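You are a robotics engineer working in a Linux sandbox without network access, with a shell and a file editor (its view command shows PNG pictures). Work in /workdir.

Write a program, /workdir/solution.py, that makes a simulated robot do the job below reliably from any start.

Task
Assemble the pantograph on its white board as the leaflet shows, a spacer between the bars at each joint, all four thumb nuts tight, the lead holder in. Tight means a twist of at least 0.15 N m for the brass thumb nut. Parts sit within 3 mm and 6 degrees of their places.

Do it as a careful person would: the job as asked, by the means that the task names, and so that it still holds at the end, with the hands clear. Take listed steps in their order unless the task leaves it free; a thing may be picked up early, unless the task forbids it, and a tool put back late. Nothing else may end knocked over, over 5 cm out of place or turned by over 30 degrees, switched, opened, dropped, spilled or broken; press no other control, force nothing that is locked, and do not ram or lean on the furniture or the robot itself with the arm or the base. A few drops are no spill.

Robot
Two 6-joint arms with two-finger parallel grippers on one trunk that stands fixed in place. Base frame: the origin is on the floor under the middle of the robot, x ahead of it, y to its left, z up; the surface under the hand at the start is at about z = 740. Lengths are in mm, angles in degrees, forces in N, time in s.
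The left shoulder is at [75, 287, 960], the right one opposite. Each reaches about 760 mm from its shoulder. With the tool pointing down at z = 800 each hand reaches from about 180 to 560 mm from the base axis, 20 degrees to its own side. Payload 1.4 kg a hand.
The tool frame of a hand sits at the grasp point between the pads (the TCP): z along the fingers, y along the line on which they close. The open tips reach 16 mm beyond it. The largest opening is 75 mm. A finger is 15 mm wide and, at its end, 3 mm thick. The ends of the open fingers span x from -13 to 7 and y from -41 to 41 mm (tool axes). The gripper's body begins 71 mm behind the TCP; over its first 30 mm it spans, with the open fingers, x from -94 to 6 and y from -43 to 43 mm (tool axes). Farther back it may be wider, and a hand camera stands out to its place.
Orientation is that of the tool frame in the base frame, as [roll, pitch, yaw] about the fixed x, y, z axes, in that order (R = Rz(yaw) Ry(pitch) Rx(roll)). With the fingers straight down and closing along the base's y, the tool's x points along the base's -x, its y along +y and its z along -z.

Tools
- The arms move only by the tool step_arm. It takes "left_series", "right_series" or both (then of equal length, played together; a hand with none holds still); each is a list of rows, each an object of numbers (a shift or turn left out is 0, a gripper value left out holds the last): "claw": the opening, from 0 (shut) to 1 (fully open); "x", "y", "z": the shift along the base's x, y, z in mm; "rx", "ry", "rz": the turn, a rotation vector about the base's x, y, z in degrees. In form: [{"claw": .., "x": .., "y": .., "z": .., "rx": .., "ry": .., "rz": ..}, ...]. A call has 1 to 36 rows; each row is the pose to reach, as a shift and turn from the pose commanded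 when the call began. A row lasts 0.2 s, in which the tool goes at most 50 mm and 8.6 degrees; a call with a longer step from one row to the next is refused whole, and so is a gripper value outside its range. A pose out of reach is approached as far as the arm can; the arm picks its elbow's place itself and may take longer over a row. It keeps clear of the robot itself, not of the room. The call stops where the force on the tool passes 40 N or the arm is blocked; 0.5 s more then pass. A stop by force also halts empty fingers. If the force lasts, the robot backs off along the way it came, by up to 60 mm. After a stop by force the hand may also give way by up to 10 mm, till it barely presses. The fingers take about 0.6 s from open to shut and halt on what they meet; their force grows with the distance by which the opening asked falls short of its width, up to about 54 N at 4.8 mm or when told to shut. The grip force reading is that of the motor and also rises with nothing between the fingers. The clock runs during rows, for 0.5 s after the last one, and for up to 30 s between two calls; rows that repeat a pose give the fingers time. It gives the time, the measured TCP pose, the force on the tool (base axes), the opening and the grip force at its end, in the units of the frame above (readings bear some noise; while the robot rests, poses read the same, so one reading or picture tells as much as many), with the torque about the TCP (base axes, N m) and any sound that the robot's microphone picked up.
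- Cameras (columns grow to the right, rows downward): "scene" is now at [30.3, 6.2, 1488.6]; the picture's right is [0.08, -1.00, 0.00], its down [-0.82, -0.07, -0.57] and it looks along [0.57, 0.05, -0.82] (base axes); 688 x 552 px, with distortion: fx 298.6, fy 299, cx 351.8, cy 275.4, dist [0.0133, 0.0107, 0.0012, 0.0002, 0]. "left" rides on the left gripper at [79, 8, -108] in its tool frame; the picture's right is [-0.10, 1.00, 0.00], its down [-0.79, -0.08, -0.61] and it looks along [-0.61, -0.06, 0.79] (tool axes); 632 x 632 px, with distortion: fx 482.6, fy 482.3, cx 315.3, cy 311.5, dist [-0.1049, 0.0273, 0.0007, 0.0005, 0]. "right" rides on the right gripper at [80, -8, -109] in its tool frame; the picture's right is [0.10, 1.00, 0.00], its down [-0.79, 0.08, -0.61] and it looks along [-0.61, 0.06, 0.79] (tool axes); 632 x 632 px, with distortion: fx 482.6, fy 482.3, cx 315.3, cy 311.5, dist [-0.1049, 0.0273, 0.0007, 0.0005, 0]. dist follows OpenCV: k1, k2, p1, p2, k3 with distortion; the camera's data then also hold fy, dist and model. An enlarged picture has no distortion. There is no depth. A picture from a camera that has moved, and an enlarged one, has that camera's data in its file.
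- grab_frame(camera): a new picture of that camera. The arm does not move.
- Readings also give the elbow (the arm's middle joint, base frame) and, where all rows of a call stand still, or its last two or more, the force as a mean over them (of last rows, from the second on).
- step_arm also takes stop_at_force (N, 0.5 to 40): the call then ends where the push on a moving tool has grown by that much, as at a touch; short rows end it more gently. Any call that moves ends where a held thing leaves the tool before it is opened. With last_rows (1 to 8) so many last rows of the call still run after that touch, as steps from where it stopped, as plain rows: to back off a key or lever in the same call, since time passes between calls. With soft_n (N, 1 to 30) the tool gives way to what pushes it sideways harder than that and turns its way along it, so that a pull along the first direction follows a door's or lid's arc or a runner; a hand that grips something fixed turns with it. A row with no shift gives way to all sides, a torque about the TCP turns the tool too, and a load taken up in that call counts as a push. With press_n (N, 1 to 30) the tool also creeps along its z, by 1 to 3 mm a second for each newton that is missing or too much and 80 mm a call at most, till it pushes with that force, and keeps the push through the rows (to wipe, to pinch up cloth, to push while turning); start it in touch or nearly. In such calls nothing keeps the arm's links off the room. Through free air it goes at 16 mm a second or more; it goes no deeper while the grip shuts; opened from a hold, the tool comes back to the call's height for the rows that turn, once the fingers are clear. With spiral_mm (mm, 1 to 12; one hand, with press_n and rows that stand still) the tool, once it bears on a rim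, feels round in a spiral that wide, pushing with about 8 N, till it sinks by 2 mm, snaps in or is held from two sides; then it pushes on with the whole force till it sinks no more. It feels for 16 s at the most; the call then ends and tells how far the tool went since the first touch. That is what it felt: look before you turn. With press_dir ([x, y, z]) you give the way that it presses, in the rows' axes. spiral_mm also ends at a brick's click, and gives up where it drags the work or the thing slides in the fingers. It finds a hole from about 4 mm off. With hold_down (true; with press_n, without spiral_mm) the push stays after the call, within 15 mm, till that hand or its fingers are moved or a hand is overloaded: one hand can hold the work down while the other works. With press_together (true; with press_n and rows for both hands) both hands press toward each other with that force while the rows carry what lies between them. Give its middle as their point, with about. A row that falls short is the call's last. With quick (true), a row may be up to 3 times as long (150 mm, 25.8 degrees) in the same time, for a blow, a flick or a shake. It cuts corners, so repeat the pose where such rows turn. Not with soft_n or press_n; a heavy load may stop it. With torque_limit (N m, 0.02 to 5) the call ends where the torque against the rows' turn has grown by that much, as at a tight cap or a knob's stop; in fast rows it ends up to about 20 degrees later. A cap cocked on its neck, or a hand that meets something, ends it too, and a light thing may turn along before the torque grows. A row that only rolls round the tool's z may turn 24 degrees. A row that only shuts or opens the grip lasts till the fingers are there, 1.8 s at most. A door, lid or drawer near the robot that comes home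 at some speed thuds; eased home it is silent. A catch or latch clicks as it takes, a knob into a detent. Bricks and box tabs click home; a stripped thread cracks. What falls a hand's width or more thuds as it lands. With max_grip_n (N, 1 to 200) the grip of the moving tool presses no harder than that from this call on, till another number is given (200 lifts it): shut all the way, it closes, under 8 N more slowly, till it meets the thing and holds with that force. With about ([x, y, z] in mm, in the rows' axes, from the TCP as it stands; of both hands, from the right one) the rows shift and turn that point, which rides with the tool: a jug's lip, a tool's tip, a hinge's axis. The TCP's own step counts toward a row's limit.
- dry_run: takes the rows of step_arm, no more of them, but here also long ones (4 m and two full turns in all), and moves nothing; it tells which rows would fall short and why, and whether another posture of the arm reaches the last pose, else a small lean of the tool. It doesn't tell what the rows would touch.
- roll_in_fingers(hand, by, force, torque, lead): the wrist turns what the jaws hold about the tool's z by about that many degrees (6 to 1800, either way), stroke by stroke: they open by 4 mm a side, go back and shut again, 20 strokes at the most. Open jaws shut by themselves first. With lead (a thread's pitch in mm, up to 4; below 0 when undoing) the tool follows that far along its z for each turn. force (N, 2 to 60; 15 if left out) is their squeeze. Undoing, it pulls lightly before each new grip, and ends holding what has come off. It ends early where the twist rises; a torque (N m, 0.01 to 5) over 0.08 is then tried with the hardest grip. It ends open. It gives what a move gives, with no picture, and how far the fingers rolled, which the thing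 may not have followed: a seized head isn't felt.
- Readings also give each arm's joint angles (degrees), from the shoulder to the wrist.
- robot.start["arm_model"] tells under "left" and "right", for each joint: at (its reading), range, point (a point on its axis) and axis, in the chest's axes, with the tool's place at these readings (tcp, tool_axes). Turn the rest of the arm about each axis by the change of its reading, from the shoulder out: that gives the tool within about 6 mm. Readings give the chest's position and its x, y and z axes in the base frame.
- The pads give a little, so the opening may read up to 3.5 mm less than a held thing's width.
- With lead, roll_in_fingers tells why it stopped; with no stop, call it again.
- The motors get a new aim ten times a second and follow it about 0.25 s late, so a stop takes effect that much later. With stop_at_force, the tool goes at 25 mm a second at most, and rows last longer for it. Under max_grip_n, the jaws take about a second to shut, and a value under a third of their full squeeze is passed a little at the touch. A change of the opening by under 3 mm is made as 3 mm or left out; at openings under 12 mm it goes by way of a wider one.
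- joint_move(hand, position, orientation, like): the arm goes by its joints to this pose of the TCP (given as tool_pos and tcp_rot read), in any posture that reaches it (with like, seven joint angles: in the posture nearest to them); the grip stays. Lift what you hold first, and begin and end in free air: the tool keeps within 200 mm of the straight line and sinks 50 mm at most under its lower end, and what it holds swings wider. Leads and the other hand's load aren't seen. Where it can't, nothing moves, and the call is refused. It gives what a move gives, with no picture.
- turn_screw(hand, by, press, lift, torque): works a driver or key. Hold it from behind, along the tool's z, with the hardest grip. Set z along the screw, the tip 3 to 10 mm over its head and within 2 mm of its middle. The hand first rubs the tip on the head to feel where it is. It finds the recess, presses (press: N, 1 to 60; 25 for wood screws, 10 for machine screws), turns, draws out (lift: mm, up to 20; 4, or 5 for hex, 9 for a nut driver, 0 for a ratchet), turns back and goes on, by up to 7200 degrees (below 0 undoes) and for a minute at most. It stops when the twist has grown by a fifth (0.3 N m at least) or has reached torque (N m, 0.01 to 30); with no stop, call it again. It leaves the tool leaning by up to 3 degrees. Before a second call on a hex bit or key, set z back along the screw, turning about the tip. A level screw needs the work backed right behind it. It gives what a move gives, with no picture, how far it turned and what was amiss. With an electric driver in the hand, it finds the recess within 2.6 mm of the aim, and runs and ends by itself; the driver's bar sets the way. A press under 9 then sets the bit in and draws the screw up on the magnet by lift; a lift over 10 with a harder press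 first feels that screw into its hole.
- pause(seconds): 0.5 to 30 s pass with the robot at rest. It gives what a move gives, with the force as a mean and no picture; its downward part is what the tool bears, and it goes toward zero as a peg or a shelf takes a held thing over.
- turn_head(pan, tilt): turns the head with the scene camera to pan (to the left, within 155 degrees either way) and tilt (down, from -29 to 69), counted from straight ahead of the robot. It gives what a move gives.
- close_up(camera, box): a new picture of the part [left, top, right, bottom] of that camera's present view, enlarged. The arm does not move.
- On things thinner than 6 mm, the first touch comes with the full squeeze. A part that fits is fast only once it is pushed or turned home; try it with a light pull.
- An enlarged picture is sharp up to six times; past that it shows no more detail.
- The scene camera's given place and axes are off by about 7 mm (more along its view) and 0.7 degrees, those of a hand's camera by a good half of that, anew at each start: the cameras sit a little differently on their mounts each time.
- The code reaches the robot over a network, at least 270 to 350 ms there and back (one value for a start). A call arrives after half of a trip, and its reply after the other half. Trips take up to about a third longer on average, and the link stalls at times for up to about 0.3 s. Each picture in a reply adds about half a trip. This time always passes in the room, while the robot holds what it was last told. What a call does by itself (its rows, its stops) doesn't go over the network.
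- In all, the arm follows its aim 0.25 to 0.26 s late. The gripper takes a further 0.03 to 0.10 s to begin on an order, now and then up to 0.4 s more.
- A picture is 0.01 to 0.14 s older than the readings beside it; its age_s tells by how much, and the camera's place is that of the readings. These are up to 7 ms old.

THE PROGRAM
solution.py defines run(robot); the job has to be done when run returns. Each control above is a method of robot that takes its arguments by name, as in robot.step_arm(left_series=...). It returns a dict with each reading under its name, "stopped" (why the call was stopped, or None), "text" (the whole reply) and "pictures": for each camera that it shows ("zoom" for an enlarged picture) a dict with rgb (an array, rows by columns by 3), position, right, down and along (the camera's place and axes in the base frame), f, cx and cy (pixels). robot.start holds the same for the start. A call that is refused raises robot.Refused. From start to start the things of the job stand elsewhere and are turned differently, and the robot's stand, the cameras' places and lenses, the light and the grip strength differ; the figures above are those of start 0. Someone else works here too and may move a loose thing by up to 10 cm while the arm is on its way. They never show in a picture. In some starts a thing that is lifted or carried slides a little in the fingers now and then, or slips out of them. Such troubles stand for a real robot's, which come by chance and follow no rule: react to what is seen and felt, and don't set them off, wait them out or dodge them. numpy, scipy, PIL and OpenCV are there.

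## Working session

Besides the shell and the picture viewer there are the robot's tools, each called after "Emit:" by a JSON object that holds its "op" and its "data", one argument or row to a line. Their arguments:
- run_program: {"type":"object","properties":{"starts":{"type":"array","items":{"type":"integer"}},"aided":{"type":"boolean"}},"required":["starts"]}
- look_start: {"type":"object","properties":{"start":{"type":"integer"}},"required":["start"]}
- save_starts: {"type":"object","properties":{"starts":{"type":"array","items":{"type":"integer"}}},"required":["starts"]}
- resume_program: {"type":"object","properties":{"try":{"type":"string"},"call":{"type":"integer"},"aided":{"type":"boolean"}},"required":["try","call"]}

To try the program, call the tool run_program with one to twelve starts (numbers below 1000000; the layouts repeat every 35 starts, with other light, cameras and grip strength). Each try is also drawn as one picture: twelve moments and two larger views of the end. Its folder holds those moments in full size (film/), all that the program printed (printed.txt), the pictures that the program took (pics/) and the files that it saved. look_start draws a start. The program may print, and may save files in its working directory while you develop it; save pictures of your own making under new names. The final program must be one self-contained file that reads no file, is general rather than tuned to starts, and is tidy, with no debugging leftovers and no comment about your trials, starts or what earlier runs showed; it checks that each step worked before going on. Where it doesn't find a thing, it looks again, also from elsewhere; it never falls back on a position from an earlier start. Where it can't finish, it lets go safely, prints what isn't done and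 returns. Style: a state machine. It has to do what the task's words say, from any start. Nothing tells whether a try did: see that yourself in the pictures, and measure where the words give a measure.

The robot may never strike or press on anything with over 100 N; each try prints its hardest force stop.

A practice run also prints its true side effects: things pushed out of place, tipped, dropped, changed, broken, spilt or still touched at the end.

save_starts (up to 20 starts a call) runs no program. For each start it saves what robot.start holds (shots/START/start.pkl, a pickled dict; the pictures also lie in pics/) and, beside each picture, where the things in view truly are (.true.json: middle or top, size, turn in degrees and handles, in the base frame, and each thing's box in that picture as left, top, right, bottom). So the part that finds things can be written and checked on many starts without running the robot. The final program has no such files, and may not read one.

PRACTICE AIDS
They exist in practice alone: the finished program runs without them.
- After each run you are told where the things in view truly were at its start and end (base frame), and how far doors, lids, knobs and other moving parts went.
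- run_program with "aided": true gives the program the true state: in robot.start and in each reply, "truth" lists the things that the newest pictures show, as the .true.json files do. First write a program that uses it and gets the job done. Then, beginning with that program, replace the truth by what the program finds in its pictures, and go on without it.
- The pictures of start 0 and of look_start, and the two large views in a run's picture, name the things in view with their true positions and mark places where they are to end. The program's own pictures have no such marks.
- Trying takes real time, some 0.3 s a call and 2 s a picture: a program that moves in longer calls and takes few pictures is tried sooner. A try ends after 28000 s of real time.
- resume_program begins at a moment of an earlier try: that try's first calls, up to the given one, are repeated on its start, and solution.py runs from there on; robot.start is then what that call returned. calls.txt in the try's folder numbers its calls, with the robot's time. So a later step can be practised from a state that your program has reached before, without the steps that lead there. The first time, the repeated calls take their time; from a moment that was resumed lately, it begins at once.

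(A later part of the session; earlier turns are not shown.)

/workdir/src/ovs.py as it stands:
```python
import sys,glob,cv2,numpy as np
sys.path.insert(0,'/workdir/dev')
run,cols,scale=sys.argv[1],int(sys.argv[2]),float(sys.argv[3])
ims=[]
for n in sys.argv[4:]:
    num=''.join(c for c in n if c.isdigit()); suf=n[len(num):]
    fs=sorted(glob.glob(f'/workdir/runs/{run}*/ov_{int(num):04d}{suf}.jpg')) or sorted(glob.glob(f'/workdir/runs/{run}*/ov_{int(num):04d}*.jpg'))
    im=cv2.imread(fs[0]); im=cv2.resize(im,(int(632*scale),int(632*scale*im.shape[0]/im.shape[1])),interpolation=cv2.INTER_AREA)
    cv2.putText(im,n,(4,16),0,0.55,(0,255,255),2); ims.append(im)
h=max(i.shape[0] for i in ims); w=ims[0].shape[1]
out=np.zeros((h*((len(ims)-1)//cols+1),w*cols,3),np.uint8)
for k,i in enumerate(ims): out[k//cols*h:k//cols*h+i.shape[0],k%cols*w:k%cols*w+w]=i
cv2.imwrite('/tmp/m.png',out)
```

```bash
cd /workdir/runs; grep -v "settle \|  seen" 021_start23/log.txt | cut -c1-190 | awk 'NR>230' | grep -v "== CHOOSE\|== FETCH\|== INSERT\|== CHECK" | head -260
```

```text
[316 601s] load spacer [-0.6 -0.2  1.5 -0.2  0.2  0. ] 0.72 158 truth [528.0, -390.0, 806.0] tilt 0 yaw -90.0 d [-0.   0.5 -0.9] mytilt 0.7
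[316 601s] INSERT spacer on the tracer joint lean 10.15
[318 606s] board [-0.4  0.1  0.8 -0.7  0.2 -0. ] 0.81 1226
[319 606s] load spacer [ 0.  -0.   0.  -0.3 -0.   0.1] 0.74 159 truth [452.0, -10.0, 813.0] tilt 0 yaw -47.0 d [-0.2  0.  -0.1] mytilt 0.3
[319 606s] bearer [-0.2 -0.2 -0.1  0.   0.  -0. ] 0.78 104
[325 616s]    settled [ 0.   0.3 -0.6 -0.2  0.1  0. ] lag [ 0.6 -1.1 -1.2 -0.2  0.3 -0.1]
[326 618s]   step (0, 0) 16.5 over 3.29 off [-0.2  0.5 19.8 -0.1 -0.1  0. ] F[-1.4, -1.1, -0.1] T[-0.01, 0.01, 0.0] gap 18.2
[328 619s] board [-0.2  0.4  0.9 -0.6  0.2  0.1] 0.81 958
[329 619s] load spacer [ 0.2 -0.  -0.4 -0.   0.2  0. ] 0.75 162 truth [450.0, -8.0, 802.0] tilt 1 yaw -47.0 d [ 0.1 -0.1  0.8] mytilt 1.1
[329 619s] bearer [-0.5 -0.2 -0.   0.  -0.   0.1] 0.65 81
[332 625s]    settled [ 0.1  0.1  1.5  0.  -0.1  0.1] lag [-0.  -1.   1.4  0.1 -0.  -0.1]
[333 627s]   step (0, 0) 16.5 over 2.2 off [ 0.3  0.2 18.7 -0.1  0.1  0.1] F[0.1, -0.9, 0.8] T[0.0, 0.0, 0.0] gap 18.2
[334 629s]   step (0, 0) 10.0 over 1.21 off [ 0.4  0.3 11.2 -0.1  0.1  0.1] F[0.7, -0.4, 0.1] T[-0.01, 0.02, 0.01] gap 18.2
[335 631s]   step (0, 0) 7.0 over -0.8 off [ 0.1  0.1  6.2 -0.  -0.   0.1] F[-1.0, -0.3, 0.5] T[-0.04, 0.04, -0.01] gap 18.2
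[339 635s] mounted spacer [ 1.5 -0.2  0.8 -0.1 -0.1 -0.1] 0.95 200 truth [451.0, -7.0, 776.0] tilt 0 yaw -47.0 d [ 0.5 -1.1  0.8] mytilt 0.2
[339 635s] FETCH short pale bar from left to tracer left cost 0.97 at [551.1 231.3 765.7] lean 27.97 width 22
[342 648s] loose short pale bar [-1.5  1.5 -0.5 -0.   0.2 -0.1] 1.0 405 truth [553.0, 217.0, 764.0] tilt 0 yaw 0.0 d [ 0.2  1.2 -0.8] mytilt 0.7
[345 653s]    settled [ 0.2 -0.  -0.7  0.1  0.1  0.2] lag [-0.6 -1.3  0.5 -0.   0.1  0.3]
[346 654s] gripped 20.5 [ 0.2  0.4 -0.7  0.   0.1  0.3]
[348 656s] load short pale bar [-0.3  0.1  1.5  0.7 -0.2 -0.2] 0.89 330 truth [553.0, 217.0, 810.0] tilt 0 yaw 0.0 d [ 1.1  2.4 -0.4] mytilt 0.2
[348 656s] INSERT short pale bar from left to tracer lean 27.85
[350 660s] board [ 0.9  0.2 -0.5 -0.2  0.1 -0.2] 0.79 1050
[350 660s] load short pale bar [ 0.1 -0.  -0.1  0.  -0.   0.1] 0.89 329 truth [494.0, 24.0, 816.0] tilt 0 yaw 36.0 d [-0.6 -0.4 -0.7] mytilt 0.2
[355 669s]    settled [-0.  -0.  -0.5 -0.1 -0.  -0. ] lag [-0.2 -0.5 -0.3 -0.3 -0.1 -0. ]
[357 671s] load short pale bar [-0.   0.   0.  -0.4 -0.   0.2] 0.93 329 truth [495.0, 25.0, 796.0] tilt 0 yaw 36.0 d [-1.   0.6 -0.6] mytilt 0.5
[357 671s]   step (0, 0) 12.5 over 2.53 off [-0.   1.3 14.9  0.6  0.3  0. ] F[0.2, -1.0, 2.2] T[0.05, 0.0, 0.04] gap 20.5
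[359 674s] load short pale bar [ 0.1 -0.  -0.1 -0.2  0.   0.1] 0.92 329 truth [495.0, 25.0, 788.0] tilt 0 yaw 36.0 d [-1.2  0.5 -1. ] mytilt 0.7
[359 674s]   step (0, 0) 6.0 over 0.61 off [-0.2  1.3  6.5  0.7  0.4 -0. ] F[-0.7, 1.0, -0.3] T[0.01, -0.02, 0.0] gap 20.5
[361 677s] load short pale bar [-0.1 -0.   0.1  0.6 -0.  -0.2] 0.94 329 truth [495.0, 25.0, 781.0] tilt 0 yaw 36.0 d [-0.8  0.6 -1.3] mytilt 0.1
[361 677s]   step (0, 0) 0.0 over -0.69 off [ 0.2  1.4 -0.8  0.2  0.1 -0.1] F[-1.8, 1.3, 2.5] T[0.06, -0.13, 0.02] gap 20.5
[365 682s] mounted short pale bar [-1.3  0.   0.2  0.3  0.2 -0. ] 0.99 411 truth [495.0, 25.0, 781.0] tilt 0 yaw 36.0 d [ 0.  -0.1  0.2] mytilt 0.4
[365 682s] FETCH long blue bar from top to pencil left cost 7.21 at [547.7 407.  766.2] lean 10.03 width 22
[367 689s] loose long blue bar [-1.3  4.9 -0.8 -0.   0.3  0. ] 0.95 475 truth [553.0, 393.0, 764.0] tilt 0 yaw 0.0 d [-2.4  4.4 -0.6] mytilt 0.6
[369 693s]    settled [-0.7 -0.1  1.4  0.3 -0.1  0.2] lag [-0.8 -0.   1.3  0.3 -0.1  0.2]
[370 694s] gripped 20.9 [-0.7  0.2  0.9  0.  -0.1  0.3]
[372 696s] load long blue bar [ 1.   0.1  0.8 -0.5  0.2  0.1] 0.99 387 truth [551.0, 392.0, 807.0] tilt 0 yaw 0.0 d [-2.5  5.8 -0.2] mytilt 1.1
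[372 696s] == LAY_DOWN real 1100 cpu 132
[372 696s] LAY [427.9 301.1 753.9] 0.0 -95.04
[374 702s] load long blue bar [ 0.1  0.  -0.   0.3 -0.1 -0. ] 0.96 386 truth [434.0, 287.0, 806.0] tilt 1 yaw -96.0 d [-2.7  1.4  0.4] mytilt 0.4
[380 713s] FETCH long blue bar from top to pencil right cost 2.44 at [427.9 301.1 753.9] lean 40.0 width 22
[384 729s] loose long blue bar [-0.7 -0.9 -0.7 -0.3  0.   0.4] 0.88 558 truth [432.0, 287.0, 752.0] tilt 0 yaw -96.0 d [-2.1  0.3 -0.7] mytilt 0.3
[388 736s]    settled [ 0.1  0.  -0.8  0.   0.  -0.1] lag [ 1.1 -0.3  0.8  0.3  0.1 -0.2]
[391 740s] gripped 20.9 [-1.5  0.7  0.7 -0.   0.1  0.1]
[393 741s] load long blue bar [ 0.2 -0.1  0.5  0.5 -0.2 -0.2] 0.87 379 truth [430.0, 286.0, 807.0] tilt 1 yaw -96.0 d [-2.2  0.9 -0.4] mytilt 0.9
[393 741s] INSERT long blue bar from top to pencil lean 39.77
[395 747s] board [ 1.7 -0.2 -0.2  0.  -0.1 -0.2] 0.84 1200
[395 747s] load long blue bar [ 0.6 -0.1 -1.1  0.   0.3  0.1] 0.88 376 truth [538.0, -67.0, 813.0] tilt 1 yaw -144.0 d [-0.5 -0.1  0.3] mytilt 0.7
[400 755s]    settled [ 0.1  0.3 -0.7 -0.  -0.  -0.2] lag [-0.5 -1.3 -0.3 -0.1  0.2 -0.2]
[402 758s] load long blue bar [-0.3  0.1  0.6  0.2 -0.1 -0.3] 0.9 376 truth [547.0, -65.0, 798.0] tilt 1 yaw -144.0 d [-0.8  1.5 -0.8] mytilt 1.1
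[402 758s]   step (0, 0) 12.5 over 5.5 off [ 4.1  2.3 16.4  0.  -1.  -0. ] F[-0.5, 0.0, 1.5] T[0.07, -0.07, -0.04] gap 20.9
[404 760s] board [-0.3  1.7 -0.   0.1 -0.1  0.4] 0.81 1046
[404 760s] load long blue bar [-0.1 -0.   0.1 -0.  -0.   0. ] 0.89 378 truth [543.0, -66.0, 801.0] tilt 0 yaw -144.0 d [ 0.5 -0.4  0.4] mytilt 0.4
[408 768s]    settled [ 0.   0.   0.4 -0.   0.  -0.1] lag [-0.2 -1.3 -0.1 -0.2 -0.  -0.3]
[410 770s] load long blue bar [ 0.1 -0.  -0.1 -0.2  0.1  0.1] 0.87 377 truth [542.0, -65.0, 795.0] tilt 0 yaw -144.0 d [-0.4 -0.3 -0.3] mytilt 0.2
[410 770s]   step (0, 0) 12.5 over 1.51 off [-0.5  0.4 13.6  0.   0.3  0. ] F[0.0, -0.4, -0.9] T[-0.02, -0.02, 0.01] gap 20.9
[412 773s] load long blue bar [-0.4  0.   0.6 -0.3 -0.   0.2] 0.81 376 truth [541.0, -65.0, 789.0] tilt 0 yaw -144.0 d [ 1.   0.  -1.1] mytilt 0.6
[412 773s]   step (0, 0) 6.0 over 1.12 off [-0.1  0.8  6.8  0.4  0.5  0.1] F[-0.4, -0.4, 1.0] T[-0.04, -0.01, -0.02] gap 20.9
[414 777s] load long blue bar [ 0.8 -0.1 -0.9  0.3  0.  -0.2] 0.78 378 truth [542.0, -65.0, 781.0] tilt 0 yaw -144.0 d [-0.1 -0.4 -0.8] mytilt 0.3
[414 777s]   step (0, 0) 0.0 over -0.9 off [-0.2  0.3 -0.9  0.2  0.2  0. ] F[-0.1, 0.0, 0.4] T[-0.03, 0.0, -0.03] gap 20.9
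[418 782s] mounted long blue bar [0.2 0.  0.1 0.2 0.  0.1] 0.9 530 truth [542.0, -65.0, 781.0] tilt 0 yaw -144.0 d [ 0.  -0.8  0.1] mytilt 0.2
[418 782s] FETCH thumb nut on the top joint right cost 1.59 at [ 454.7 -267.7  757.6] lean 39.94 width 25.0
[420 788s] loose thumb nut [  0.3  -1.3   0.8   0.4   0.1 -13.5] 0.89 298 truth [448.0, -225.0, 755.0] tilt 0 yaw -90.0 d [ -0.3 -58.5   1.3] mytilt 0.2
[420 788s] FETCH thumb nut on the top joint right cost 1.59 at [ 456.6 -377.7  757.6] lean 40.01 width 25.0
[422 791s] loose thumb nut [ -0.1  -2.   -0.3   0.6   0.1 -24.6] 0.93 298 truth [448.0, -225.0, 755.0] tilt 0 yaw -90.0 d [  -0.7 -169.3    0.2] mytilt 0.5
[422 791s] FETCH thumb nut on the top joint right cost 1.59 at [ 455.7 -322.6  757.5] lean 39.95 width 25.0
[424 794s] loose thumb nut [ -0.   -0.6   0.1   0.6   0.2 -12.4] 0.9 298 truth [448.0, -225.0, 755.0] tilt 0 yaw -90.0 d [  -0.5 -112.8    0.6] mytilt 0.4
[424 794s] FETCH thumb nut on the top joint right cost 1.59 at [ 453.7 -212.7  757.6] lean 40.0 width 25.0
[426 798s] loose thumb nut [ 0.4 -0.5  0.8  0.3  0.2  4.4] 0.91 299 truth [448.0, -225.0, 755.0] tilt 0 yaw -90.0 d [-0.1 -2.8  1.3] mytilt 0.2
[429 804s]    settled [-0.8 -0.2 -0.1  0.1 -0.1 -0.2] lag [-1.8 -0.5  0.4  0.2 -0.2 -0.3]
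[430 805s] gripped 23.6 [-0.6 -1.1  0.1  0.1 -0.1 -0.2]
[432 806s] load thumb nut [ 2.  -0.3  0.9 -0.3 -0.2  0.3] 0.94 220 truth [449.0, -225.0, 809.0] tilt 1 yaw -89.0 d [ 0.3 -3.2  0.4] mytilt 0.7
[432 806s] INSERT thumb nut on the top joint lean 39.79
[434 811s] board [-0.7 -2.1 -0.6 -0.1 -0.1 -0.2] 0.96 940
[435 811s] load thumb nut [ 0.   0.   0.  -0.1  0.   0.1] 0.9 220 truth [633.0, 2.0, 819.0] tilt 0 yaw -130.0 d [-1.1 -0.8 -0. ] mytilt 0.4
[435 811s] bearer [0.3 0.  0.1 0.  0.  0. ] 0.85 60
[441 821s]    settled [-0.1 -0.4  0.1  0.2  0.1  0. ] lag [-0.5 -0.6 -0.1  0.1  0.1 -0. ]
[442 823s]   step (0, 0) 6.5 over -0.33 off [-0.6 -0.5  6.2  0.   0.3 -0.1] F[0.8, 0.5, 2.0] T[0.0, 0.04, -0.01] gap 23.6
[443 824s]   step (0, 0) 6.0 over -1.03 off [-0.8 -0.4  5.   0.   0.3 -0.1] F[2.1, 1.5, 4.9] T[-0.08, 0.17, -0.01] gap 23.6
[447 828s] mounted thumb nut [-1.5 -0.3  1.2 -0.1  0.1  0.7] 0.89 298 truth [630.0, -1.0, 796.0] tilt 0 yaw -131.0 d [-1.6 -0.9  1.7] mytilt 0.1
[447 828s] == TIGHTEN real 1391 cpu 151
[447 828s] TIGHTEN thumb nut on the top joint right 23 48.0
[449 830s] board [ 0.1  0.1 -0.2  0.  -0.   0. ] 0.88 1637
[453 841s]   stroke 87.85 False height 6.0 F[-4.9, -0.6, 9.4] T[0.0, 0.08, 0.06] gap 23.6
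[457 850s]   stroke 87.74 False height 5.76 F[-5.5, -1.4, 8.0] T[0.04, 0.11, 0.06] gap 23.6
[461 860s]   stroke 88.0 False height 5.51 F[-5.2, -2.5, 9.3] T[0.0, 0.09, 0.07] gap 23.6
[465 870s]   stroke 88.08 False height 5.27 F[-5.3, -3.1, 0.2] T[0.01, 0.01, 0.06] gap 23.6
[469 880s]   stroke 87.64 False height 5.02 F[2.6, 3.4, 3.3] T[0.01, 0.13, 0.05] gap 23.6
[473 889s]   stroke 88.15 False height 4.78 F[-4.7, -2.0, 6.7] T[0.05, 0.12, 0.05] gap 23.6
[477 898s]   stroke 87.86 False height 4.53 F[-4.5, -0.7, 8.1] T[0.02, 0.06, 0.05] gap 23.9
[481 908s]   stroke 88.06 False height 4.29 F[-4.8, -2.0, 6.8] T[0.0, 0.1, 0.05] gap 23.6
[485 917s]   stroke 88.16 False height 4.05 F[-6.3, -1.5, 12.3] T[0.03, 0.21, 0.06] gap 23.6
[489 928s]   stroke 87.96 False height 3.8 F[-4.4, -3.1, 2.9] T[-0.05, 0.0, 0.02] gap 23.6
[493 938s]   stroke 87.82 False height 3.56 F[-4.9, -2.9, 2.2] T[0.02, -0.04, 0.02] gap 23.9
[497 947s]   stroke 88.08 False height 3.31 F[-5.8, -1.4, 11.0] T[0.03, 0.1, 0.06] gap 23.6
[501 957s]   stroke 88.07 False height 3.07 F[-4.2, -2.8, 5.1] T[-0.02, 0.08, 0.07] gap 23.9
[505 967s]   stroke 87.81 False height 2.82 F[-6.0, -1.7, 7.1] T[-0.1, 0.14, 0.07] gap 23.9
[509 976s]   stroke 87.47 False height 2.58 F[-5.3, -2.5, 9.8] T[-0.09, 0.17, 0.08] gap 23.9
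[513 986s]   stroke 87.58 False height 2.34 F[-6.2, -2.3, 9.4] T[0.04, 0.13, 0.07] gap 23.9
[517 996s]   stroke 88.02 False height 2.09 F[-5.1, -2.8, 2.9] T[0.06, 0.03, 0.09] gap 23.6
[521 1007s]   stroke 87.99 False height 1.85 F[-4.8, -3.1, 4.1] T[-0.02, -0.01, 0.02] gap 23.2
[525 1017s]   stroke 88.0 False height 1.6 F[-4.8, -4.3, -0.4] T[0.03, -0.03, 0.03] gap 23.6
[529 1026s]   stroke 88.22 False height 1.36 F[-3.8, -1.8, 0.1] T[0.05, 0.0, 0.04] gap 23.9
[533 1036s]   stroke 88.09 False height 1.12 F[-5.5, -1.1, 6.9] T[0.02, 0.07, 0.0] gap 23.6
[537 1047s]   stroke 87.82 False height 0.87 F[-5.3, -1.2, 8.3] T[0.08, 0.11, 0.13] gap 23.6
[541 1056s]   stroke 69.26 True height 0.63 F[3.6, 2.2, 1.7] T[0.02, 0.08, -0.04] gap 23.6
[545 1067s]   stroke 40.15 True height 0.43 F[2.7, 1.2, 2.3] T[-0.05, 0.08, 0.04] gap 23.6
[549 1077s]   stroke 35.74 True height 0.32 F[0.7, -1.1, 0.9] T[0.0, 0.01, 0.02] gap 23.6
[553 1088s]   stroke 38.86 True height 0.22 F[3.2, 2.0, 0.9] T[-0.04, -0.02, 0.05] gap 23.9
[557 1098s]   stroke 39.62 True height 0.12 F[0.1, -0.6, 0.2] T[0.0, 0.08, 0.04] gap 23.9
[561 1110s]   stroke 36.96 True height 0.01 F[0.9, 0.6, 1.9] T[-0.04, 0.08, 0.07] gap 23.6
[565 1120s]   stroke 47.6 False height 0.0 F[-4.0, -2.7, 3.0] T[-0.02, 0.05, 0.04] gap 23.6
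[569 1130s]   stroke 87.48 False height 0.0 F[-5.3, -4.4, 0.5] T[0.03, -0.06, -0.01] gap 23.9
[573 1140s]   stroke 88.31 False height 0.0 F[-6.4, -3.8, 1.3] T[0.04, -0.05, 0.0] gap 23.9
[577 1150s]   stroke 87.78 False height 0.0 F[-4.6, -4.5, 0.4] T[0.01, -0.08, 0.03] gap 23.6
[581 1160s]   stroke 65.58 True height 0.0 F[2.6, 1.8, 2.3] T[-0.05, 0.15, -0.03] gap 23.6
[585 1170s]   stroke 47.68 False height 0.0 F[-5.9, -4.0, 2.6] T[0.03, 0.01, 0.0] gap 23.6
[589 1180s]   stroke 88.22 False height 0.0 F[-5.5, -2.5, 6.5] T[0.03, 0.06, 0.06] gap 23.6
[593 1188s]   stroke 49.34 True height 0.0 F[2.6, 2.3, -1.8] T[-0.02, -0.03, 0.04] gap 23.6
[597 1198s]   stroke 47.53 False height 0.0 F[-3.8, -2.1, 2.5] T[-0.02, 0.0, 0.05] gap 23.6
[601 1208s]   stroke 88.02 False height 0.0 F[-4.9, -2.6, 3.1] T[0.03, -0.02, 0.04] gap 23.6
[605 1219s]   stroke 87.56 False height 0.0 F[-6.9, -4.9, 0.8] T[0.05, 0.01, 0.01] gap 23.6
[609 1229s]   stroke 87.96 False height 0.0 F[-5.8, -2.0, 6.8] T[0.03, 0.04, 0.04] gap 23.6
[613 1240s]   stroke 79.12 True height 0.0 F[-2.6, -0.4, 1.9] T[0.08, 0.08, -0.01] gap 23.9
[617 1250s]   stroke 47.44 False height 0.0 F[-3.7, -1.7, 1.0] T[0.03, -0.03, 0.04] gap 23.6
[621 1261s]   stroke 88.05 False height 0.0 F[-5.1, -2.4, 6.5] T[0.01, 0.04, 0.01] gap 23.6
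[622 1262s] TROUBLE TIGHTEN the nut turns without binding
[622 1262s] == RECOVER real 3095 cpu 154
[622 1262s] == SURVEY real 3095 cpu 154
[625 1270s] board 0.75 2278 [-1.1 -0.9 -0.  -0.   0.  -0. ]
[628 1270s] == TIGHTEN real 3130 cpu 164
[628 1270s] TIGHTEN thumb nut on the top joint right 23 48.0
[630 1289s] board [-8.  -5.2  2.7 -0.5 -0.6 -0.8] 0.52 1424
[634 1301s]   stroke 87.24 False height 0.0 F[-4.6, -3.5, 0.8] T[0.04, -0.02, 0.07] gap 23.6
[638 1309s]   stroke 46.49 True height 0.0 F[3.0, 3.1, 0.3] T[0.03, 0.03, -0.02] gap 23.6
[642 1319s]   stroke 47.01 False height 0.0 F[-3.0, -0.8, 0.1] T[0.13, -0.03, 0.07] gap 23.2
[646 1329s]   stroke 87.2 False height 0.0 F[-4.8, -3.5, -0.6] T[0.09, -0.04, 0.1] gap 23.2
[649 1334s] TROUBLE TIGHTEN the fingers missed the nut
[649 1334s] == RECOVER real 3339 cpu 165
[650 1336s] == SURVEY real 3347 cpu 165
[653 1343s] board 0.68 2278 [-1.  -0.8  0.  -0.   0.  -0.2]
[656 1343s] == TIGHTEN real 3392 cpu 176
[656 1343s] TIGHTEN thumb nut on the top joint right 23 48.0
[658 1364s] board [ 0.2  2.3 -1.6  0.1 -0.1  0.2] 0.78 868
[662 1374s]   stroke 88.14 False height 1.57 F[-3.7, -0.9, 10.4] T[0.01, 0.14, 0.09] gap 23.6
[666 1385s]   stroke 87.98 False height 1.33 F[-5.0, -3.1, 4.4] T[0.08, 0.0, 0.11] gap 23.9
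[670 1394s]   stroke 88.5 False height 1.08 F[-5.2, -3.5, 3.3] T[0.01, -0.03, 0.03] gap 23.6
[674 1405s]   stroke 87.47 False height 0.84 F[-6.5, -4.5, 1.2] T[0.02, -0.08, 0.03] gap 23.6
[678 1414s]   stroke 47.99 True height 0.59 F[3.0, 0.8, -0.8] T[-0.02, 0.0, -0.02] gap 23.6
[682 1423s]   stroke 32.24 True height 0.46 F[1.5, 0.5, 0.7] T[-0.03, 0.01, 0.12] gap 23.6
[686 1433s]   stroke 34.06 True height 0.37 F[2.9, 0.5, 0.2] T[-0.04, -0.06, 0.09] gap 23.6
[690 1444s]   stroke 47.71 False height 0.28 F[2.2, 1.8, 3.2] T[-0.07, 0.18, 0.1] gap 23.6
[694 1453s]   stroke 88.22 False height 0.14 F[-4.9, -2.5, 7.7] T[-0.02, 0.08, 0.03] gap 23.6
[698 1464s]   stroke 83.48 True height 0.0 F[3.9, 2.6, 3.2] T[0.02, 0.1, 0.01] gap 23.6
[702 1474s]   stroke 37.33 True height 0.0 F[-0.2, -0.1, 2.2] T[-0.01, 0.08, 0.06] gap 23.6
[706 1485s]   stroke 36.01 True height 0.0 F[-2.1, -0.9, 1.5] T[-0.01, -0.03, 0.07] gap 23.6
[710 1495s]   stroke 34.88 True height 0.0 F[-0.4, -0.2, 1.8] T[0.06, 0.04, 0.08] gap 23.6
[714 1506s]   stroke 37.74 True height 0.0 F[0.8, 0.6, 1.0] T[0.01, 0.04, 0.04] gap 23.9
[718 1516s]   stroke 34.71 True height 0.0 F[-5.5, -3.6, 0.5] T[0.02, -0.07, 0.04] gap 23.6
[722 1526s]   stroke 47.76 False height 0.0 F[1.9, 0.4, 1.1] T[-0.03, 0.0, 0.07] gap 23.6
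[726 1537s]   stroke 87.93 False height 0.0 F[-5.4, -3.1, 2.3] T[0.0, -0.04, 0.09] gap 23.6
[730 1547s]   stroke 88.43 False height 0.0 F[-3.7, -3.3, 3.4] T[-0.06, -0.08, 0.04] gap 23.6
[734 1557s]   stroke 75.64 True height 0.0 F[4.4, 2.2, 1.6] T[-0.04, 0.07, 0.02] gap 23.6
[738 1570s]   stroke 47.7 False height 0.0 F[-3.1, -4.1, -0.6] T[-0.03, -0.09, 0.09] gap 23.2
[742 1577s]   stroke 28.24 True height 0.0 F[-3.3, -2.1, 0.2] T[0.06, -0.02, -0.03] gap 22.4
[746 1582s]   stroke 1.91 True height 0.0 F[-3.0, -1.7, -0.5] T[-0.01, -0.07, 0.04] gap 21.7
[750 1588s]   stroke 0.81 True height 0.0 F[-0.5, 0.0, -0.7] T[0.05, -0.09, -0.03] gap 21.7
[753 1590s] mounted thumb nut [-1.5 -0.  -0.6 -1.2 -3.1 -0.5] 0.38 286 truth [619.0, -13.0, 797.0] tilt 5 yaw -175.0 d [ 9.1 11.5 -7.1] mytilt 3.3
[753 1590s] TROUBLE TIGHTEN the nut binds above its seat
[753 1590s] == RECOVER real 4633 cpu 178
[753 1590s] == SURVEY real 4633 cpu 178
[756 1598s] board 0.46 2278 [-1.3 -0.9  0.  -0.   0.  -0. ]
[759 1598s] == TIGHTEN real 4662 cpu 187
[759 1598s] TIGHTEN thumb nut on the top joint right 23 48.0
[761 1616s] board [-2.7  8.5 -0.1 -0.3  0.3 -0.4] 0.45 1331
[765 1624s]   stroke 2.46 True height 0.16 F[-3.7, -1.2, -0.2] T[0.04, 0.02, 0.05] gap 20.5
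[768 1628s] TROUBLE TIGHTEN the fingers missed the nut
[768 1628s] == RECOVER real 4717 cpu 188
[769 1629s] == SURVEY real 4718 cpu 188
[772 1636s] board 0.45 2278 [-1.3 -0.9  0.  -0.   0.  -0. ]
[775 1636s] == TIGHTEN real 4747 cpu 196
[775 1636s] TIGHTEN thumb nut on the top joint right 23 48.0
[777 1654s] board [-1.8 -0.1 -0.5 -0.  -0.   0.1] 0.47 949
[780 1660s] TROUBLE TIGHTEN the fingers missed the nut
[780 1660s] == RECOVER real 4766 cpu 197
[781 1662s] == SURVEY real 4768 cpu 197
[784 1669s] board 0.44 2278 [-1.3 -0.9  0.  -0.   0.  -0. ]
[787 1669s] == TIGHTEN real 4798 cpu 205
[787 1669s] TIGHTEN thumb nut on the top joint right 23 48.0
[789 1687s] board [-2.5 -2.5  0.2  0.3  0.   0.7] 0.38 1480
[789 1687s] TROUBLE TIGHTEN the board is not where it was
[789 1687s] == RECOVER real 4812 cpu 206
[789 1687s] == SURVEY real 4812 cpu 206
[792 1696s] board 0.44 2278 [-1.3 -0.9  0.  -0.   0.  -0. ]
[795 1696s] == TIGHTEN real 4840 cpu 215
[795 1696s] TIGHTEN thumb nut on the top joint right 23 48.0
[797 1714s] board [-0.3  1.4 -1.7  0.2 -0.2  0.4] 0.54 810
[800 1720s] TROUBLE TIGHTEN the fingers missed the nut
[800 1720s] == RECOVER real 4858 cpu 216
[801 1721s] == SURVEY real 4860 cpu 216
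[804 1729s] board 0.44 2278 [-1.3 -0.9  0.  -0.   0.  -0. ]
[807 1729s] == TIGHTEN real 4889 cpu 224
[807 1729s] TIGHTEN thumb nut on the top joint right 23 48.0
[809 1746s] board [-0.8 -1.9 -0.8  0.3  0.3  0.6] 0.5 1007
[812 1752s] TROUBLE TIGHTEN the fingers missed the nut
[812 1752s] == RECOVER real 4907 cpu 225
[813 1753s] == SURVEY real 4908 cpu 225
[816 1761s] board 0.43 2278 [-1.3 -0.9  0.  -0.   0.   0. ]
[819 1761s] == TIGHTEN real 4937 cpu 233
[819 1761s] TIGHTEN thumb nut on the top joint right 23 48.0
[821 1779s] board [-2.2 -3.  -0.2  0.2 -0.3  0.4] 0.4 1297
[821 1779s] TROUBLE TIGHTEN the board is not where it was
[821 1779s] == RECOVER real 4949 cpu 234
[821 1779s] == SURVEY real 4949 cpu 234
[824 1788s] board 0.43 2278 [-1.3 -0.9  0.  -0.   0.  -0. ]
[827 1788s] == TIGHTEN real 4981 cpu 243
[827 1788s] TIGHTEN thumb nut on the top joint right 23 48.0
[829 1806s] board [-1.8 -5.4 -0.4  0.7  0.1  1.3] 0.42 1233
[829 1806s] TROUBLE TIGHTEN the board is not where it was
[829 1806s] == RECOVER real 4995 cpu 244
[829 1806s] == SURVEY real 4995 cpu 244
[832 1814s] board 0.43 2278 [-1.3 -0.9  0.  -0.   0.   0. ]
[835 1814s] == TIGHTEN real 5026 cpu 252
[835 1814s] TIGHTEN thumb nut on the top joint right 23 48.0
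[837 1833s] board [-2.9 -5.3 -0.   0.5 -0.4  1. ] 0.41 1302
[837 1833s] TROUBLE TIGHTEN the board is not where it was
[837 1833s] == RECOVER real 5039 cpu 253
[837 1833s] == SURVEY real 5039 cpu 253
[840 1841s] board 0.43 2278 [-1.3 -0.9  0.  -0.   0.   0. ]
[843 1841s] == TIGHTEN real 5070 cpu 261
[843 1841s] TIGHTEN thumb nut on the top joint right 23 48.0
[845 1859s] board [-2.1 -5.4 -0.2  0.6  0.   1.2] 0.41 1301
[845 1859s] TROUBLE TIGHTEN the board is not where it was
[845 1859s] == RECOVER real 5083 cpu 262
[845 1859s] == SURVEY real 5083 cpu 262
[848 1868s] board 0.43 2278 [-1.3 -0.9  0.  -0.   0.   0. ]
[851 1868s] == TIGHTEN real 5115 cpu 271
[851 1868s] TIGHTEN thumb nut on the top joint right 23 48.0
[853 1886s] board [-1.5 -3.2 -0.6  0.4  0.1  0.9] 0.45 1144
[853 1886s] TROUBLE TIGHTEN the board is not where it was
[853 1886s] == RECOVER real 5130 cpu 272
[853 1886s] == SURVEY real 5130 cpu 272
[856 1894s] board 0.43 2278 [-1.3 -0.9  0.  -0.   0.   0. ]
[859 1894s] == TIGHTEN real 5165 cpu 281
[859 1894s] TIGHTEN thumb nut on the top joint right 23 48.0
[861 1914s] board [-2.2 -5.2 -0.1  0.5 -0.   1. ] 0.4 1329
[861 1914s] TROUBLE TIGHTEN the board is not where it was
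[861 1914s] == RECOVER real 5179 cpu 282
[861 1914s] == FINISH real 5179 cpu 282
[862 1922s] END ['thumb nut on the top joint', 'thumb nut on the left joint', 'thumb nut on the right joint', 'thumb nut on the tracer joint', 'lead holder in the socket']
```

```bash
cd /workdir/runs; ls 021_start31 | grep -v "^ov_\|^state_"; cat 021_start31/printed.txt | tail -40 | cut -c1-300; grep -n "TIGHTEN\|stroke.*True\|TROUBLE\|mounted thumb" 021_start31/log.txt | cut -c1-170 | head -150
```

```text
calls.txt
film
film.png
log.txt
pics
printed.txt
raw.txt
solution.py
check: the black pivot does not sit in its place
check: the black pivot does not sit in its place
check: the black pivot does not sit in its place
check: the black pivot does not sit in its place
check: the black pivot does not sit in its place
check: the black pivot does not sit in its place
fetch: the black pivot is not where it was
fetch: the black pivot is not where it was
fetch: the black pivot is not where it was
fetch: the black pivot is not where it was
check: the black pivot does not sit in its place
check: the black pivot does not sit in its place
check: the black pivot does not sit in its place
check: the spacer does not sit in its place
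check: the spacer does not sit in its place
check: the spacer does not sit in its place
fetch: the fingers missed the spacer
tighten: the nut binds above its seat
tighten: the nut binds above its seat
tighten: the nut binds above its seat
check: the thumb nut does not sit in its place
check: the thumb nut does not sit in its place
fetch: the thumb nut is not where it was
check: the thumb nut does not sit in its place
check: the thumb nut does not sit in its place
check: the thumb nut does not sit in its place
fetch: the thumb nut is not where it was
fetch: the thumb nut is not where it was
check: the thumb nut does not sit in its place
check: the thumb nut does not sit in its place
fetch: the thumb nut is not where it was
fetch: the thumb nut is not where it was
check: the thumb nut does not sit in its place
check: the thumb nut does not sit in its place
not done: thumb nut on the right joint
not done: thumb nut on the tracer joint
not done: lead holder in the socket
197:[225 474s] TROUBLE CHECK the black pivot does not sit in its place
242:[257 541s] TROUBLE CHECK the black pivot does not sit in its place
284:[288 606s] TROUBLE CHECK the black pivot does not sit in its place
327:[320 672s] TROUBLE CHECK the black pivot does not sit in its place
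367:[349 734s] TROUBLE CHECK the black pivot does not sit in its place
408:[379 803s] TROUBLE CHECK the black pivot does not sit in its place
433:[389 862s] TROUBLE FETCH the black pivot is not where it was
457:[397 903s] TROUBLE FETCH the black pivot is not where it was
482:[408 944s] TROUBLE FETCH the black pivot is not where it was
506:[416 980s] TROUBLE FETCH the black pivot is not where it was
547:[447 1042s] TROUBLE CHECK the black pivot does not sit in its place
587:[476 1104s] TROUBLE CHECK the black pivot does not sit in its place
628:[506 1167s] TROUBLE CHECK the black pivot does not sit in its place
792:[661 1444s] TROUBLE CHECK the spacer does not sit in its place
839:[694 1514s] TROUBLE CHECK the spacer does not sit in its place
940:[763 1668s] TROUBLE CHECK the spacer does not sit in its place
971:[787 1720s] TROUBLE FETCH the fingers missed the spacer
1079:[891 1913s] mounted thumb nut [-0.6  0.2  2.9  0.  -0.1 -0.9] 0.89 297 truth [525.0, 94.0, 796.0] tilt 0 yaw -26.0 d [-0.7 -0.4  3.4] mytilt 0.1
1081:[894 1915s] mounted thumb nut [-0.7  0.2  2.9  0.  -0.2 -0.6] 0.9 296 truth [525.0, 94.0, 796.0] tilt 0 yaw -26.0 d [-0.8 -0.5  3.4] mytilt 0.2
1083:[894 1915s] == TIGHTEN real 3112 cpu 576
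1084:[894 1915s] TIGHTEN thumb nut on the top joint left 57 10.0
1095:[936 2061s]   stroke 173.96 True height 0.0 F[3.4, -0.9, 0.8] T[-0.05, 0.06, -0.1] gap 23.5
1096:[940 2070s]   stroke 10.01 True height 0.0 F[-3.4, 2.4, -0.8] T[0.0, -0.1, -0.06] gap 23.5
1097:[944 2076s]   stroke 2.4 True height 0.0 F[2.1, -1.6, 1.5] T[0.03, -0.01, -0.01] gap 23.5
1098:[947 2078s] mounted thumb nut [-0.6 -0.2  2.8 -0.1 -0.3  0.4] 0.88 296 truth [525.0, 93.0, 790.0] tilt 0 yaw -49.0 d [-0.7  0.2  3.3] mytilt 0.3
1099:[947 2078s] TROUBLE TIGHTEN the nut binds above its seat
1110:[953 2085s] == TIGHTEN real 3694 cpu 586
1111:[953 2085s] TIGHTEN thumb nut on the top joint left 57 10.0
1113:[959 2110s]   stroke 1.69 True height 0.0 F[-3.0, 1.3, -0.4] T[0.02, -0.07, -0.08] gap 23.5
1114:[963 2117s]   stroke 1.3 True height 0.0 F[0.4, 0.1, 1.9] T[0.0, -0.04, -0.03] gap 23.5
1115:[967 2122s]   stroke 1.0 True height 0.0 F[3.2, -1.0, 1.9] T[-0.06, -0.04, -0.07] gap 23.5
1116:[970 2125s] mounted thumb nut [-2.  -0.1  2.8 -0.1 -0.2 -0.7] 0.89 296 truth [525.0, 93.0, 790.0] tilt 0 yaw -53.0 d [-2.   0.2  3.3] mytilt 0.3
1117:[970 2125s] TROUBLE TIGHTEN the nut binds above its seat
1128:[976 2132s] == TIGHTEN real 3804 cpu 598
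1129:[976 2132s] TIGHTEN thumb nut on the top joint left 57 10.0
1131:[982 2159s]   stroke 2.08 True height 0.0 F[-1.8, 0.8, -0.1] T[0.0, -0.07, -0.08] gap 23.5
1132:[986 2166s]   stroke 0.88 True height 0.0 F[0.1, 0.4, 0.5] T[0.0, -0.01, -0.05] gap 23.5
1133:[990 2171s]   stroke 0.7 True height 0.0 F[-0.1, -0.1, 0.1] T[0.06, -0.05, 0.0] gap 23.5
1134:[993 2174s] mounted thumb nut [-1.6 -1.   2.9 -0.1 -0.3  0.7] 0.91 296 truth [525.0, 93.0, 790.0] tilt 0 yaw -57.0 d [-1.6 -0.7  3.4] mytilt 0.3
1135:[993 2174s] TROUBLE TIGHTEN the nut binds above its seat
1146:[999 2180s] == TIGHTEN real 3917 cpu 607
1147:[999 2180s] TIGHTEN thumb nut on the top joint left 57 10.0
1149:[1005 2205s]   stroke 1.37 True height 0.0 F[-3.7, 2.0, -0.5] T[0.0, -0.11, -0.1] gap 23.5
1150:[1009 2212s]   stroke 0.78 True height 0.0 F[-4.2, 2.2, 0.3] T[-0.06, -0.06, -0.07] gap 23.5
1151:[1013 2218s]   stroke 0.71 True height 0.0 F[-3.9, 2.6, 0.5] T[-0.01, -0.06, -0.03] gap 23.5
1152:[1016 2221s] mounted thumb nut [-1.9  0.   2.4 -0.1 -0.2 -0.1] 0.88 296 truth [525.0, 93.0, 790.0] tilt 0 yaw -60.0 d [-2.   0.3  2.9] mytilt 0.2
1169:[1033 2250s] mounted thumb nut [-1.2  0.1  1.5 -0.2 -0.1  0.9] 0.93 297 truth [525.0, 93.0, 790.0] tilt 0 yaw -60.0 d [-93.4  58.3   8. ] mytilt 0.2
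1171:[1033 2250s] == TIGHTEN real 4052 cpu 611
1172:[1033 2250s] TIGHTEN thumb nut on the left joint left 59 0.0
1183:[1075 2397s]   stroke 91.48 True height 0.0 F[2.2, -1.1, -0.9] T[-0.09, -0.04, -0.08] gap 23.8
1184:[1079 2405s]   stroke 12.11 True height 0.0 F[2.2, -0.4, 1.8] T[-0.03, -0.03, 0.05] gap 23.8
1185:[1083 2412s]   stroke 1.4 True height 0.0 F[0.0, 0.9, 1.8] T[0.03, -0.05, -0.09] gap 23.5
1186:[1086 2414s] mounted thumb nut [-1.4 -0.5  2.4 -0.2  0.   0.1] 0.88 295 truth [525.0, 93.0, 790.0] tilt 0 yaw -60.0 d [-93.5  57.7   2.9] mytilt 0.2
1211:[1112 2460s] mounted thumb nut [ 1.5  0.8 -3.7  0.  -0.   0.7] 0.9 297 truth [525.0, 93.0, 790.0] tilt 0 yaw -60.0 d [-86.4 -62.9   2.8] mytilt 0.0
1213:[1115 2462s] mounted thumb nut [ 1.   0.4 -3.7 -0.1  0.1 -0. ] 0.91 296 truth [525.0, 93.0, 790.0] tilt 0 yaw -60.0 d [-86.9 -63.3   2.8] mytilt 0.1
1214:[1115 2462s] TROUBLE CHECK the thumb nut does not sit in its place
1245:[1142 2514s] mounted thumb nut [-0.2  0.7 -3.9 -0.2  0.1  1.2] 0.93 296 truth [525.0, 93.0, 790.0] tilt 0 yaw -60.0 d [-88.1 -63.    2.6] mytilt 0.2
1247:[1145 2516s] mounted thumb nut [-1.  -0.6 -3.3 -0.1  0.1  1.5] 0.92 296 truth [525.0, 93.0, 790.0] tilt 0 yaw -60.0 d [-88.8 -64.3   3.2] mytilt 0.2
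1248:[1145 2516s] TROUBLE CHECK the thumb nut does not sit in its place
1261:[1153 2543s] TROUBLE FETCH the thumb nut is not where it was
1292:[1182 2596s] mounted thumb nut [-0.3  1.1 -3.8 -0.2  0.1 -0.2] 0.88 296 truth [525.0, 93.0, 790.0] tilt 0 yaw -60.0 d [-88.2 -62.6   2.7] mytilt 0.2
1294:[1185 2598s] mounted thumb nut [-0.5  0.6 -3.4 -0.1  0.2  0.6] 0.91 296 truth [525.0, 93.0, 790.0] tilt 0 yaw -60.0 d [-88.4 -63.1   3.1] mytilt 0.2
1295:[1185 2598s] TROUBLE CHECK the thumb nut does not sit in its place
1321:[1209 2645s] mounted thumb nut [-0.2  1.4 -3.9 -0.2  0.2 -0.9] 0.9 296 truth [525.0, 93.0, 790.0] tilt 0 yaw -60.0 d [-88.2 -62.3   2.6] mytilt 0.2
1323:[1212 2647s] mounted thumb nut [-0.6  0.9 -3.4 -0.2  0.2 -0.6] 0.91 296 truth [525.0, 93.0, 790.0] tilt 0 yaw -60.0 d [-88.5 -62.8   3.1] mytilt 0.3
1324:[1212 2647s] TROUBLE CHECK the thumb nut does not sit in its place
1352:[1238 2696s] mounted thumb nut [-0.7  0.8 -4.  -0.1  0.1  1.4] 0.93 296 truth [525.0, 93.0, 790.0] tilt 0 yaw -60.0 d [-88.5 -63.    2.5] mytilt 0.1
1354:[1241 2699s] mounted thumb nut [-0.7  1.4 -3.4 -0.1  0.2 -0.8] 0.93 295 truth [525.0, 93.0, 790.0] tilt 0 yaw -60.0 d [-88.6 -62.4   3.1] mytilt 0.2
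1355:[1241 2699s] TROUBLE CHECK the thumb nut does not sit in its place
1368:[1249 2725s] TROUBLE FETCH the thumb nut is not where it was
1381:[1257 2750s] TROUBLE FETCH the thumb nut is not where it was
1409:[1283 2798s] mounted thumb nut [-0.4 -0.2 -3.8 -0.2  0.1  0.8] 0.9 296 truth [525.0, 93.0, 790.0] tilt 0 yaw -60.0 d [-88.2 -64.    2.7] mytilt 0.2
1411:[1286 2800s] mounted thumb nut [-0.9 -1.  -3.6 -0.2  0.2  1.1] 0.92 296 truth [525.0, 93.0, 790.0] tilt 0 yaw -60.0 d [-88.7 -64.7   2.9] mytilt 0.2
1412:[1286 2800s] TROUBLE CHECK the thumb nut does not sit in its place
1440:[1312 2849s] mounted thumb nut [ 1.   0.3 -4.  -0.2  0.1  0.1] 0.93 296 truth [525.0, 93.0, 790.0] tilt 0 yaw -60.0 d [-86.9 -63.4   2.5] mytilt 0.2
1442:[1315 2851s] mounted thumb nut [ 1.6  0.7 -3.7 -0.2  0.3 -0.9] 0.92 296 truth [525.0, 93.0, 790.0] tilt 0 yaw -60.0 d [-86.2 -62.9   2.8] mytilt 0.3
1443:[1315 2851s] TROUBLE CHECK the thumb nut does not sit in its place
1456:[1323 2876s] TROUBLE FETCH the thumb nut is not where it was
1469:[1331 2900s] TROUBLE FETCH the thumb nut is not where it was
1495:[1355 2947s] mounted thumb nut [ 0.5  0.7 -3.8 -0.2  0.1  0.1] 0.92 296 truth [525.0, 93.0, 790.0] tilt 0 yaw -60.0 d [-87.4 -63.    2.7] mytilt 0.2
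1497:[1358 2949s] mounted thumb nut [ 0.  -0.2 -3.4 -0.1  0.1  0.4] 0.91 296 truth [525.0, 93.0, 790.0] tilt 0 yaw -60.0 d [-87.8 -63.9   3.1] mytilt 0.2
1498:[1358 2949s] TROUBLE CHECK the thumb nut does not sit in its place
1525:[1383 2998s] mounted thumb nut [-0.1  0.4 -3.8 -0.2  0.2 -0.3] 0.92 296 truth [525.0, 93.0, 790.0] tilt 0 yaw -60.0 d [-88.  -63.3   2.7] mytilt 0.3
1527:[1386 3001s] mounted thumb nut [-0.9 -0.6 -3.2 -0.2  0.2 -0.8] 0.93 297 truth [525.0, 93.0, 790.0] tilt 0 yaw -60.0 d [-88.7 -64.3   3.3] mytilt 0.3
1528:[1386 3001s] TROUBLE CHECK the thumb nut does not sit in its place
```

```bash
cd /workdir/runs; sed -n 1186,1250p 021_start31/log.txt | grep -v "settle \|  seen" | cut -c1-190; cd /workdir; python3 src/ovs.py 021_start31 3 0.7 1033 1086 1103 1104 1112 1115
```

```text
[1086 2414s] mounted thumb nut [-1.4 -0.5  2.4 -0.2  0.   0.1] 0.88 295 truth [525.0, 93.0, 790.0] tilt 0 yaw -60.0 d [-93.5  57.7   2.9] mytilt 0.2
[1086 2414s] == CHOOSE real 4611 cpu 612
[1086 2414s] == FETCH real 4611 cpu 613
[1086 2414s] FETCH thumb nut on the right joint right cost 0.22 at [ 297.  -228.6  757.5] lean 9.8 width 25.0
[1089 2427s] loose thumb nut [ 0.6 -1.2  2.9  0.3  0.1 -8.5] 0.94 296 truth [525.0, 93.0, 790.0] tilt 0 yaw -60.0 d [-227.2 -329.1  -31.5] mytilt 0.1
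[1093 2434s]    settled [-0.2 -0.6 -0.1  0.1 -0.1 -0.3] lag [ 2.9 -5.8  1.2  0.1  0.1  0.1]
[1094 2436s] gripped 23.5 [ 0.2 -0.3  0.1  0.1 -0.1 -0.3]
[1096 2437s] load thumb nut [ 1.1 -0.   1.1  0.1  0.2 -0. ] 1.0 209 truth [525.0, 93.0, 790.0] tilt 0 yaw -60.0 d [-226.1 -328.7   21.5] mytilt 0.3
[1096 2437s] == INSERT real 4640 cpu 614
[1096 2437s] INSERT thumb nut on the right joint lean 10.25
[1098 2442s] board [-2.8  0.  -0.5 -0.1 -0.2 -0.2] 0.7 765
[1099 2442s] load thumb nut [ 0.1  0.  -0.2 -0.3  0.1  0. ] 1.0 210 truth [525.0, 93.0, 790.0] tilt 0 yaw -60.0 d [-81.5 -67.1  28.3] mytilt 0.7
[1099 2442s] bearer [ 0.2 -0.5 -0.1  0.  -0.   0. ] 0.21 73
[1106 2453s]    settled [ 0.4 -0.6  0.8  0.1 -0.2 -0. ] lag [ 3.6 -5.8  1.1  0.2 -0.3 -0. ]
[1107 2455s]   step (0, 0) 6.5 over 1.91 off [ 0.8 -0.   8.4  0.1 -0.2  0.1] F[-0.4, -0.2, 0.5] T[-0.03, 0.0, -0.01] gap 23.5
[1108 2456s]   step (0, 0) 6.0 over -2.08 off [ 0.5 -0.1  3.9  0.1 -0.2  0.1] F[-0.5, -0.3, 0.1] T[0.0, 0.03, -0.04] gap 23.5
[1111 2460s] == CHECK real 4679 cpu 615
[1112 2460s] mounted thumb nut [ 1.5  0.8 -3.7  0.  -0.   0.7] 0.9 297 truth [525.0, 93.0, 790.0] tilt 0 yaw -60.0 d [-86.4 -62.9   2.8] mytilt 0.0
[1114 2462s] board [ 1.  -0.3 -0.8  0.  -0.2 -0.1] 0.68 1141
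[1115 2462s] mounted thumb nut [ 1.   0.4 -3.7 -0.1  0.1 -0. ] 0.91 296 truth [525.0, 93.0, 790.0] tilt 0 yaw -60.0 d [-86.9 -63.3   2.8] mytilt 0.1
[1115 2462s] TROUBLE CHECK the thumb nut does not sit in its place
[1115 2462s] == RECOVER real 4688 cpu 616
[1115 2462s] == SURVEY real 4688 cpu 616
[1118 2471s] board 0.73 2284 [-1.4 -1.1 -0.1 -0.  -0.  -0. ]
[1121 2471s] == CHOOSE real 4718 cpu 624
[1121 2471s] == FETCH real 4718 cpu 625
[1121 2471s] FETCH thumb nut on the right joint left cost 0.13 at [434.1  38.6 792.6] lean 10.2 width 25.0
[1123 2489s] loose thumb nut [-0.3  0.5  1.7 -0.   0.3 17.2] 0.9 296 truth [525.0, 93.0, 790.0] tilt 0 yaw -60.0 d [-85.9 -61.8   2.3] mytilt 0.0
[1123 2489s] == CHOOSE real 4729 cpu 625
[1123 2489s] == FETCH real 4730 cpu 626
[1123 2489s] FETCH thumb nut on the right joint left cost 0.13 at [433.8  39.1 794.3] lean 9.99 width 25.0
[1125 2491s] loose thumb nut [-0.1  0.5 -0.  -0.1  0.1 -2.9] 0.93 296 truth [525.0, 93.0, 790.0] tilt 0 yaw -60.0 d [-86.  -61.3   2.2] mytilt 0.2
[1127 2495s]    settled [ 0.7  0.5  0.9  0.1 -0.2  0.9] lag [ 0.7  0.5  0.9  0.1 -0.2  0.9]
[1128 2496s] gripped 23.8 [ 0.7  0.5  0.2  0.1 -0.3  0.6]
[1130 2497s] load thumb nut [-0.6  0.2  0.  -0.1 -0.   0. ] 1.0 205 truth [525.0, 93.0, 790.0] tilt 0 yaw -60.0 d [-85.9 -60.1  24.8] mytilt 0.1
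[1130 2497s] == INSERT real 4746 cpu 627
[1130 2497s] INSERT thumb nut on the right joint lean 9.99
[1132 2500s] board [ 0.  -0.9 -0.2 -0.3 -0.2 -0.2] 0.91 1366
[1133 2500s] load thumb nut [-0. -0.  0. -0. -0.  0.] 1.0 205 truth [525.0, 93.0, 790.0] tilt 0 yaw -60.0 d [-88.9 -61.9  25.1] mytilt 0.2
[1133 2500s] bearer [ 0.5 -0.7  0.1  0.   0.   0. ] 0.29 70
[1136 2506s]    settled [-0.4  0.2 -0.  -0.1  0.1  0.2] lag [-0.7  0.4 -1.2  0.1  0.3  0.5]
[1137 2508s]   step (0, 0) 6.5 over 2.33 off [ 0.6  0.6  8.8 -0.2 -0.1  0.2] F[0.8, -0.4, 0.8] T[-0.03, 0.02, 0.02] gap 23.8
[1138 2510s]   step (0, 0) 6.0 over -0.26 off [ 0.4  0.6  5.7 -0.2 -0.1  0.2] F[-0.1, -0.2, 0.7] T[0.0, 0.0, 0.01] gap 23.8
[1141 2514s] == CHECK real 4773 cpu 628
[1142 2514s] mounted thumb nut [-0.2  0.7 -3.9 -0.2  0.1  1.2] 0.93 296 truth [525.0, 93.0, 790.0] tilt 0 yaw -60.0 d [-88.1 -63.    2.6] mytilt 0.2
[1144 2516s] board [ 1.1  1.5  0.2 -0.3 -0.1  0.2] 0.8 1508
[1145 2516s] mounted thumb nut [-1.  -0.6 -3.3 -0.1  0.1  1.5] 0.92 296 truth [525.0, 93.0, 790.0] tilt 0 yaw -60.0 d [-88.8 -64.3   3.2] mytilt 0.2
[1145 2516s] TROUBLE CHECK the thumb nut does not sit in its place
[1145 2516s] == RECOVER real 4782 cpu 629
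[1145 2516s] == SURVEY real 4782 cpu 629Traceback (most recent call last):
  File "/workdir/src/ovs.py", line 8, in <module>
    im=cv2.imread(fs[0]); im=cv2.resize(im,(int(632*scale),int(632*scale*im.shape[0]/im.shape[1])),interpolation=cv2.INTER_AREA)
                  ~~^^^
IndexError: list index out of range
```

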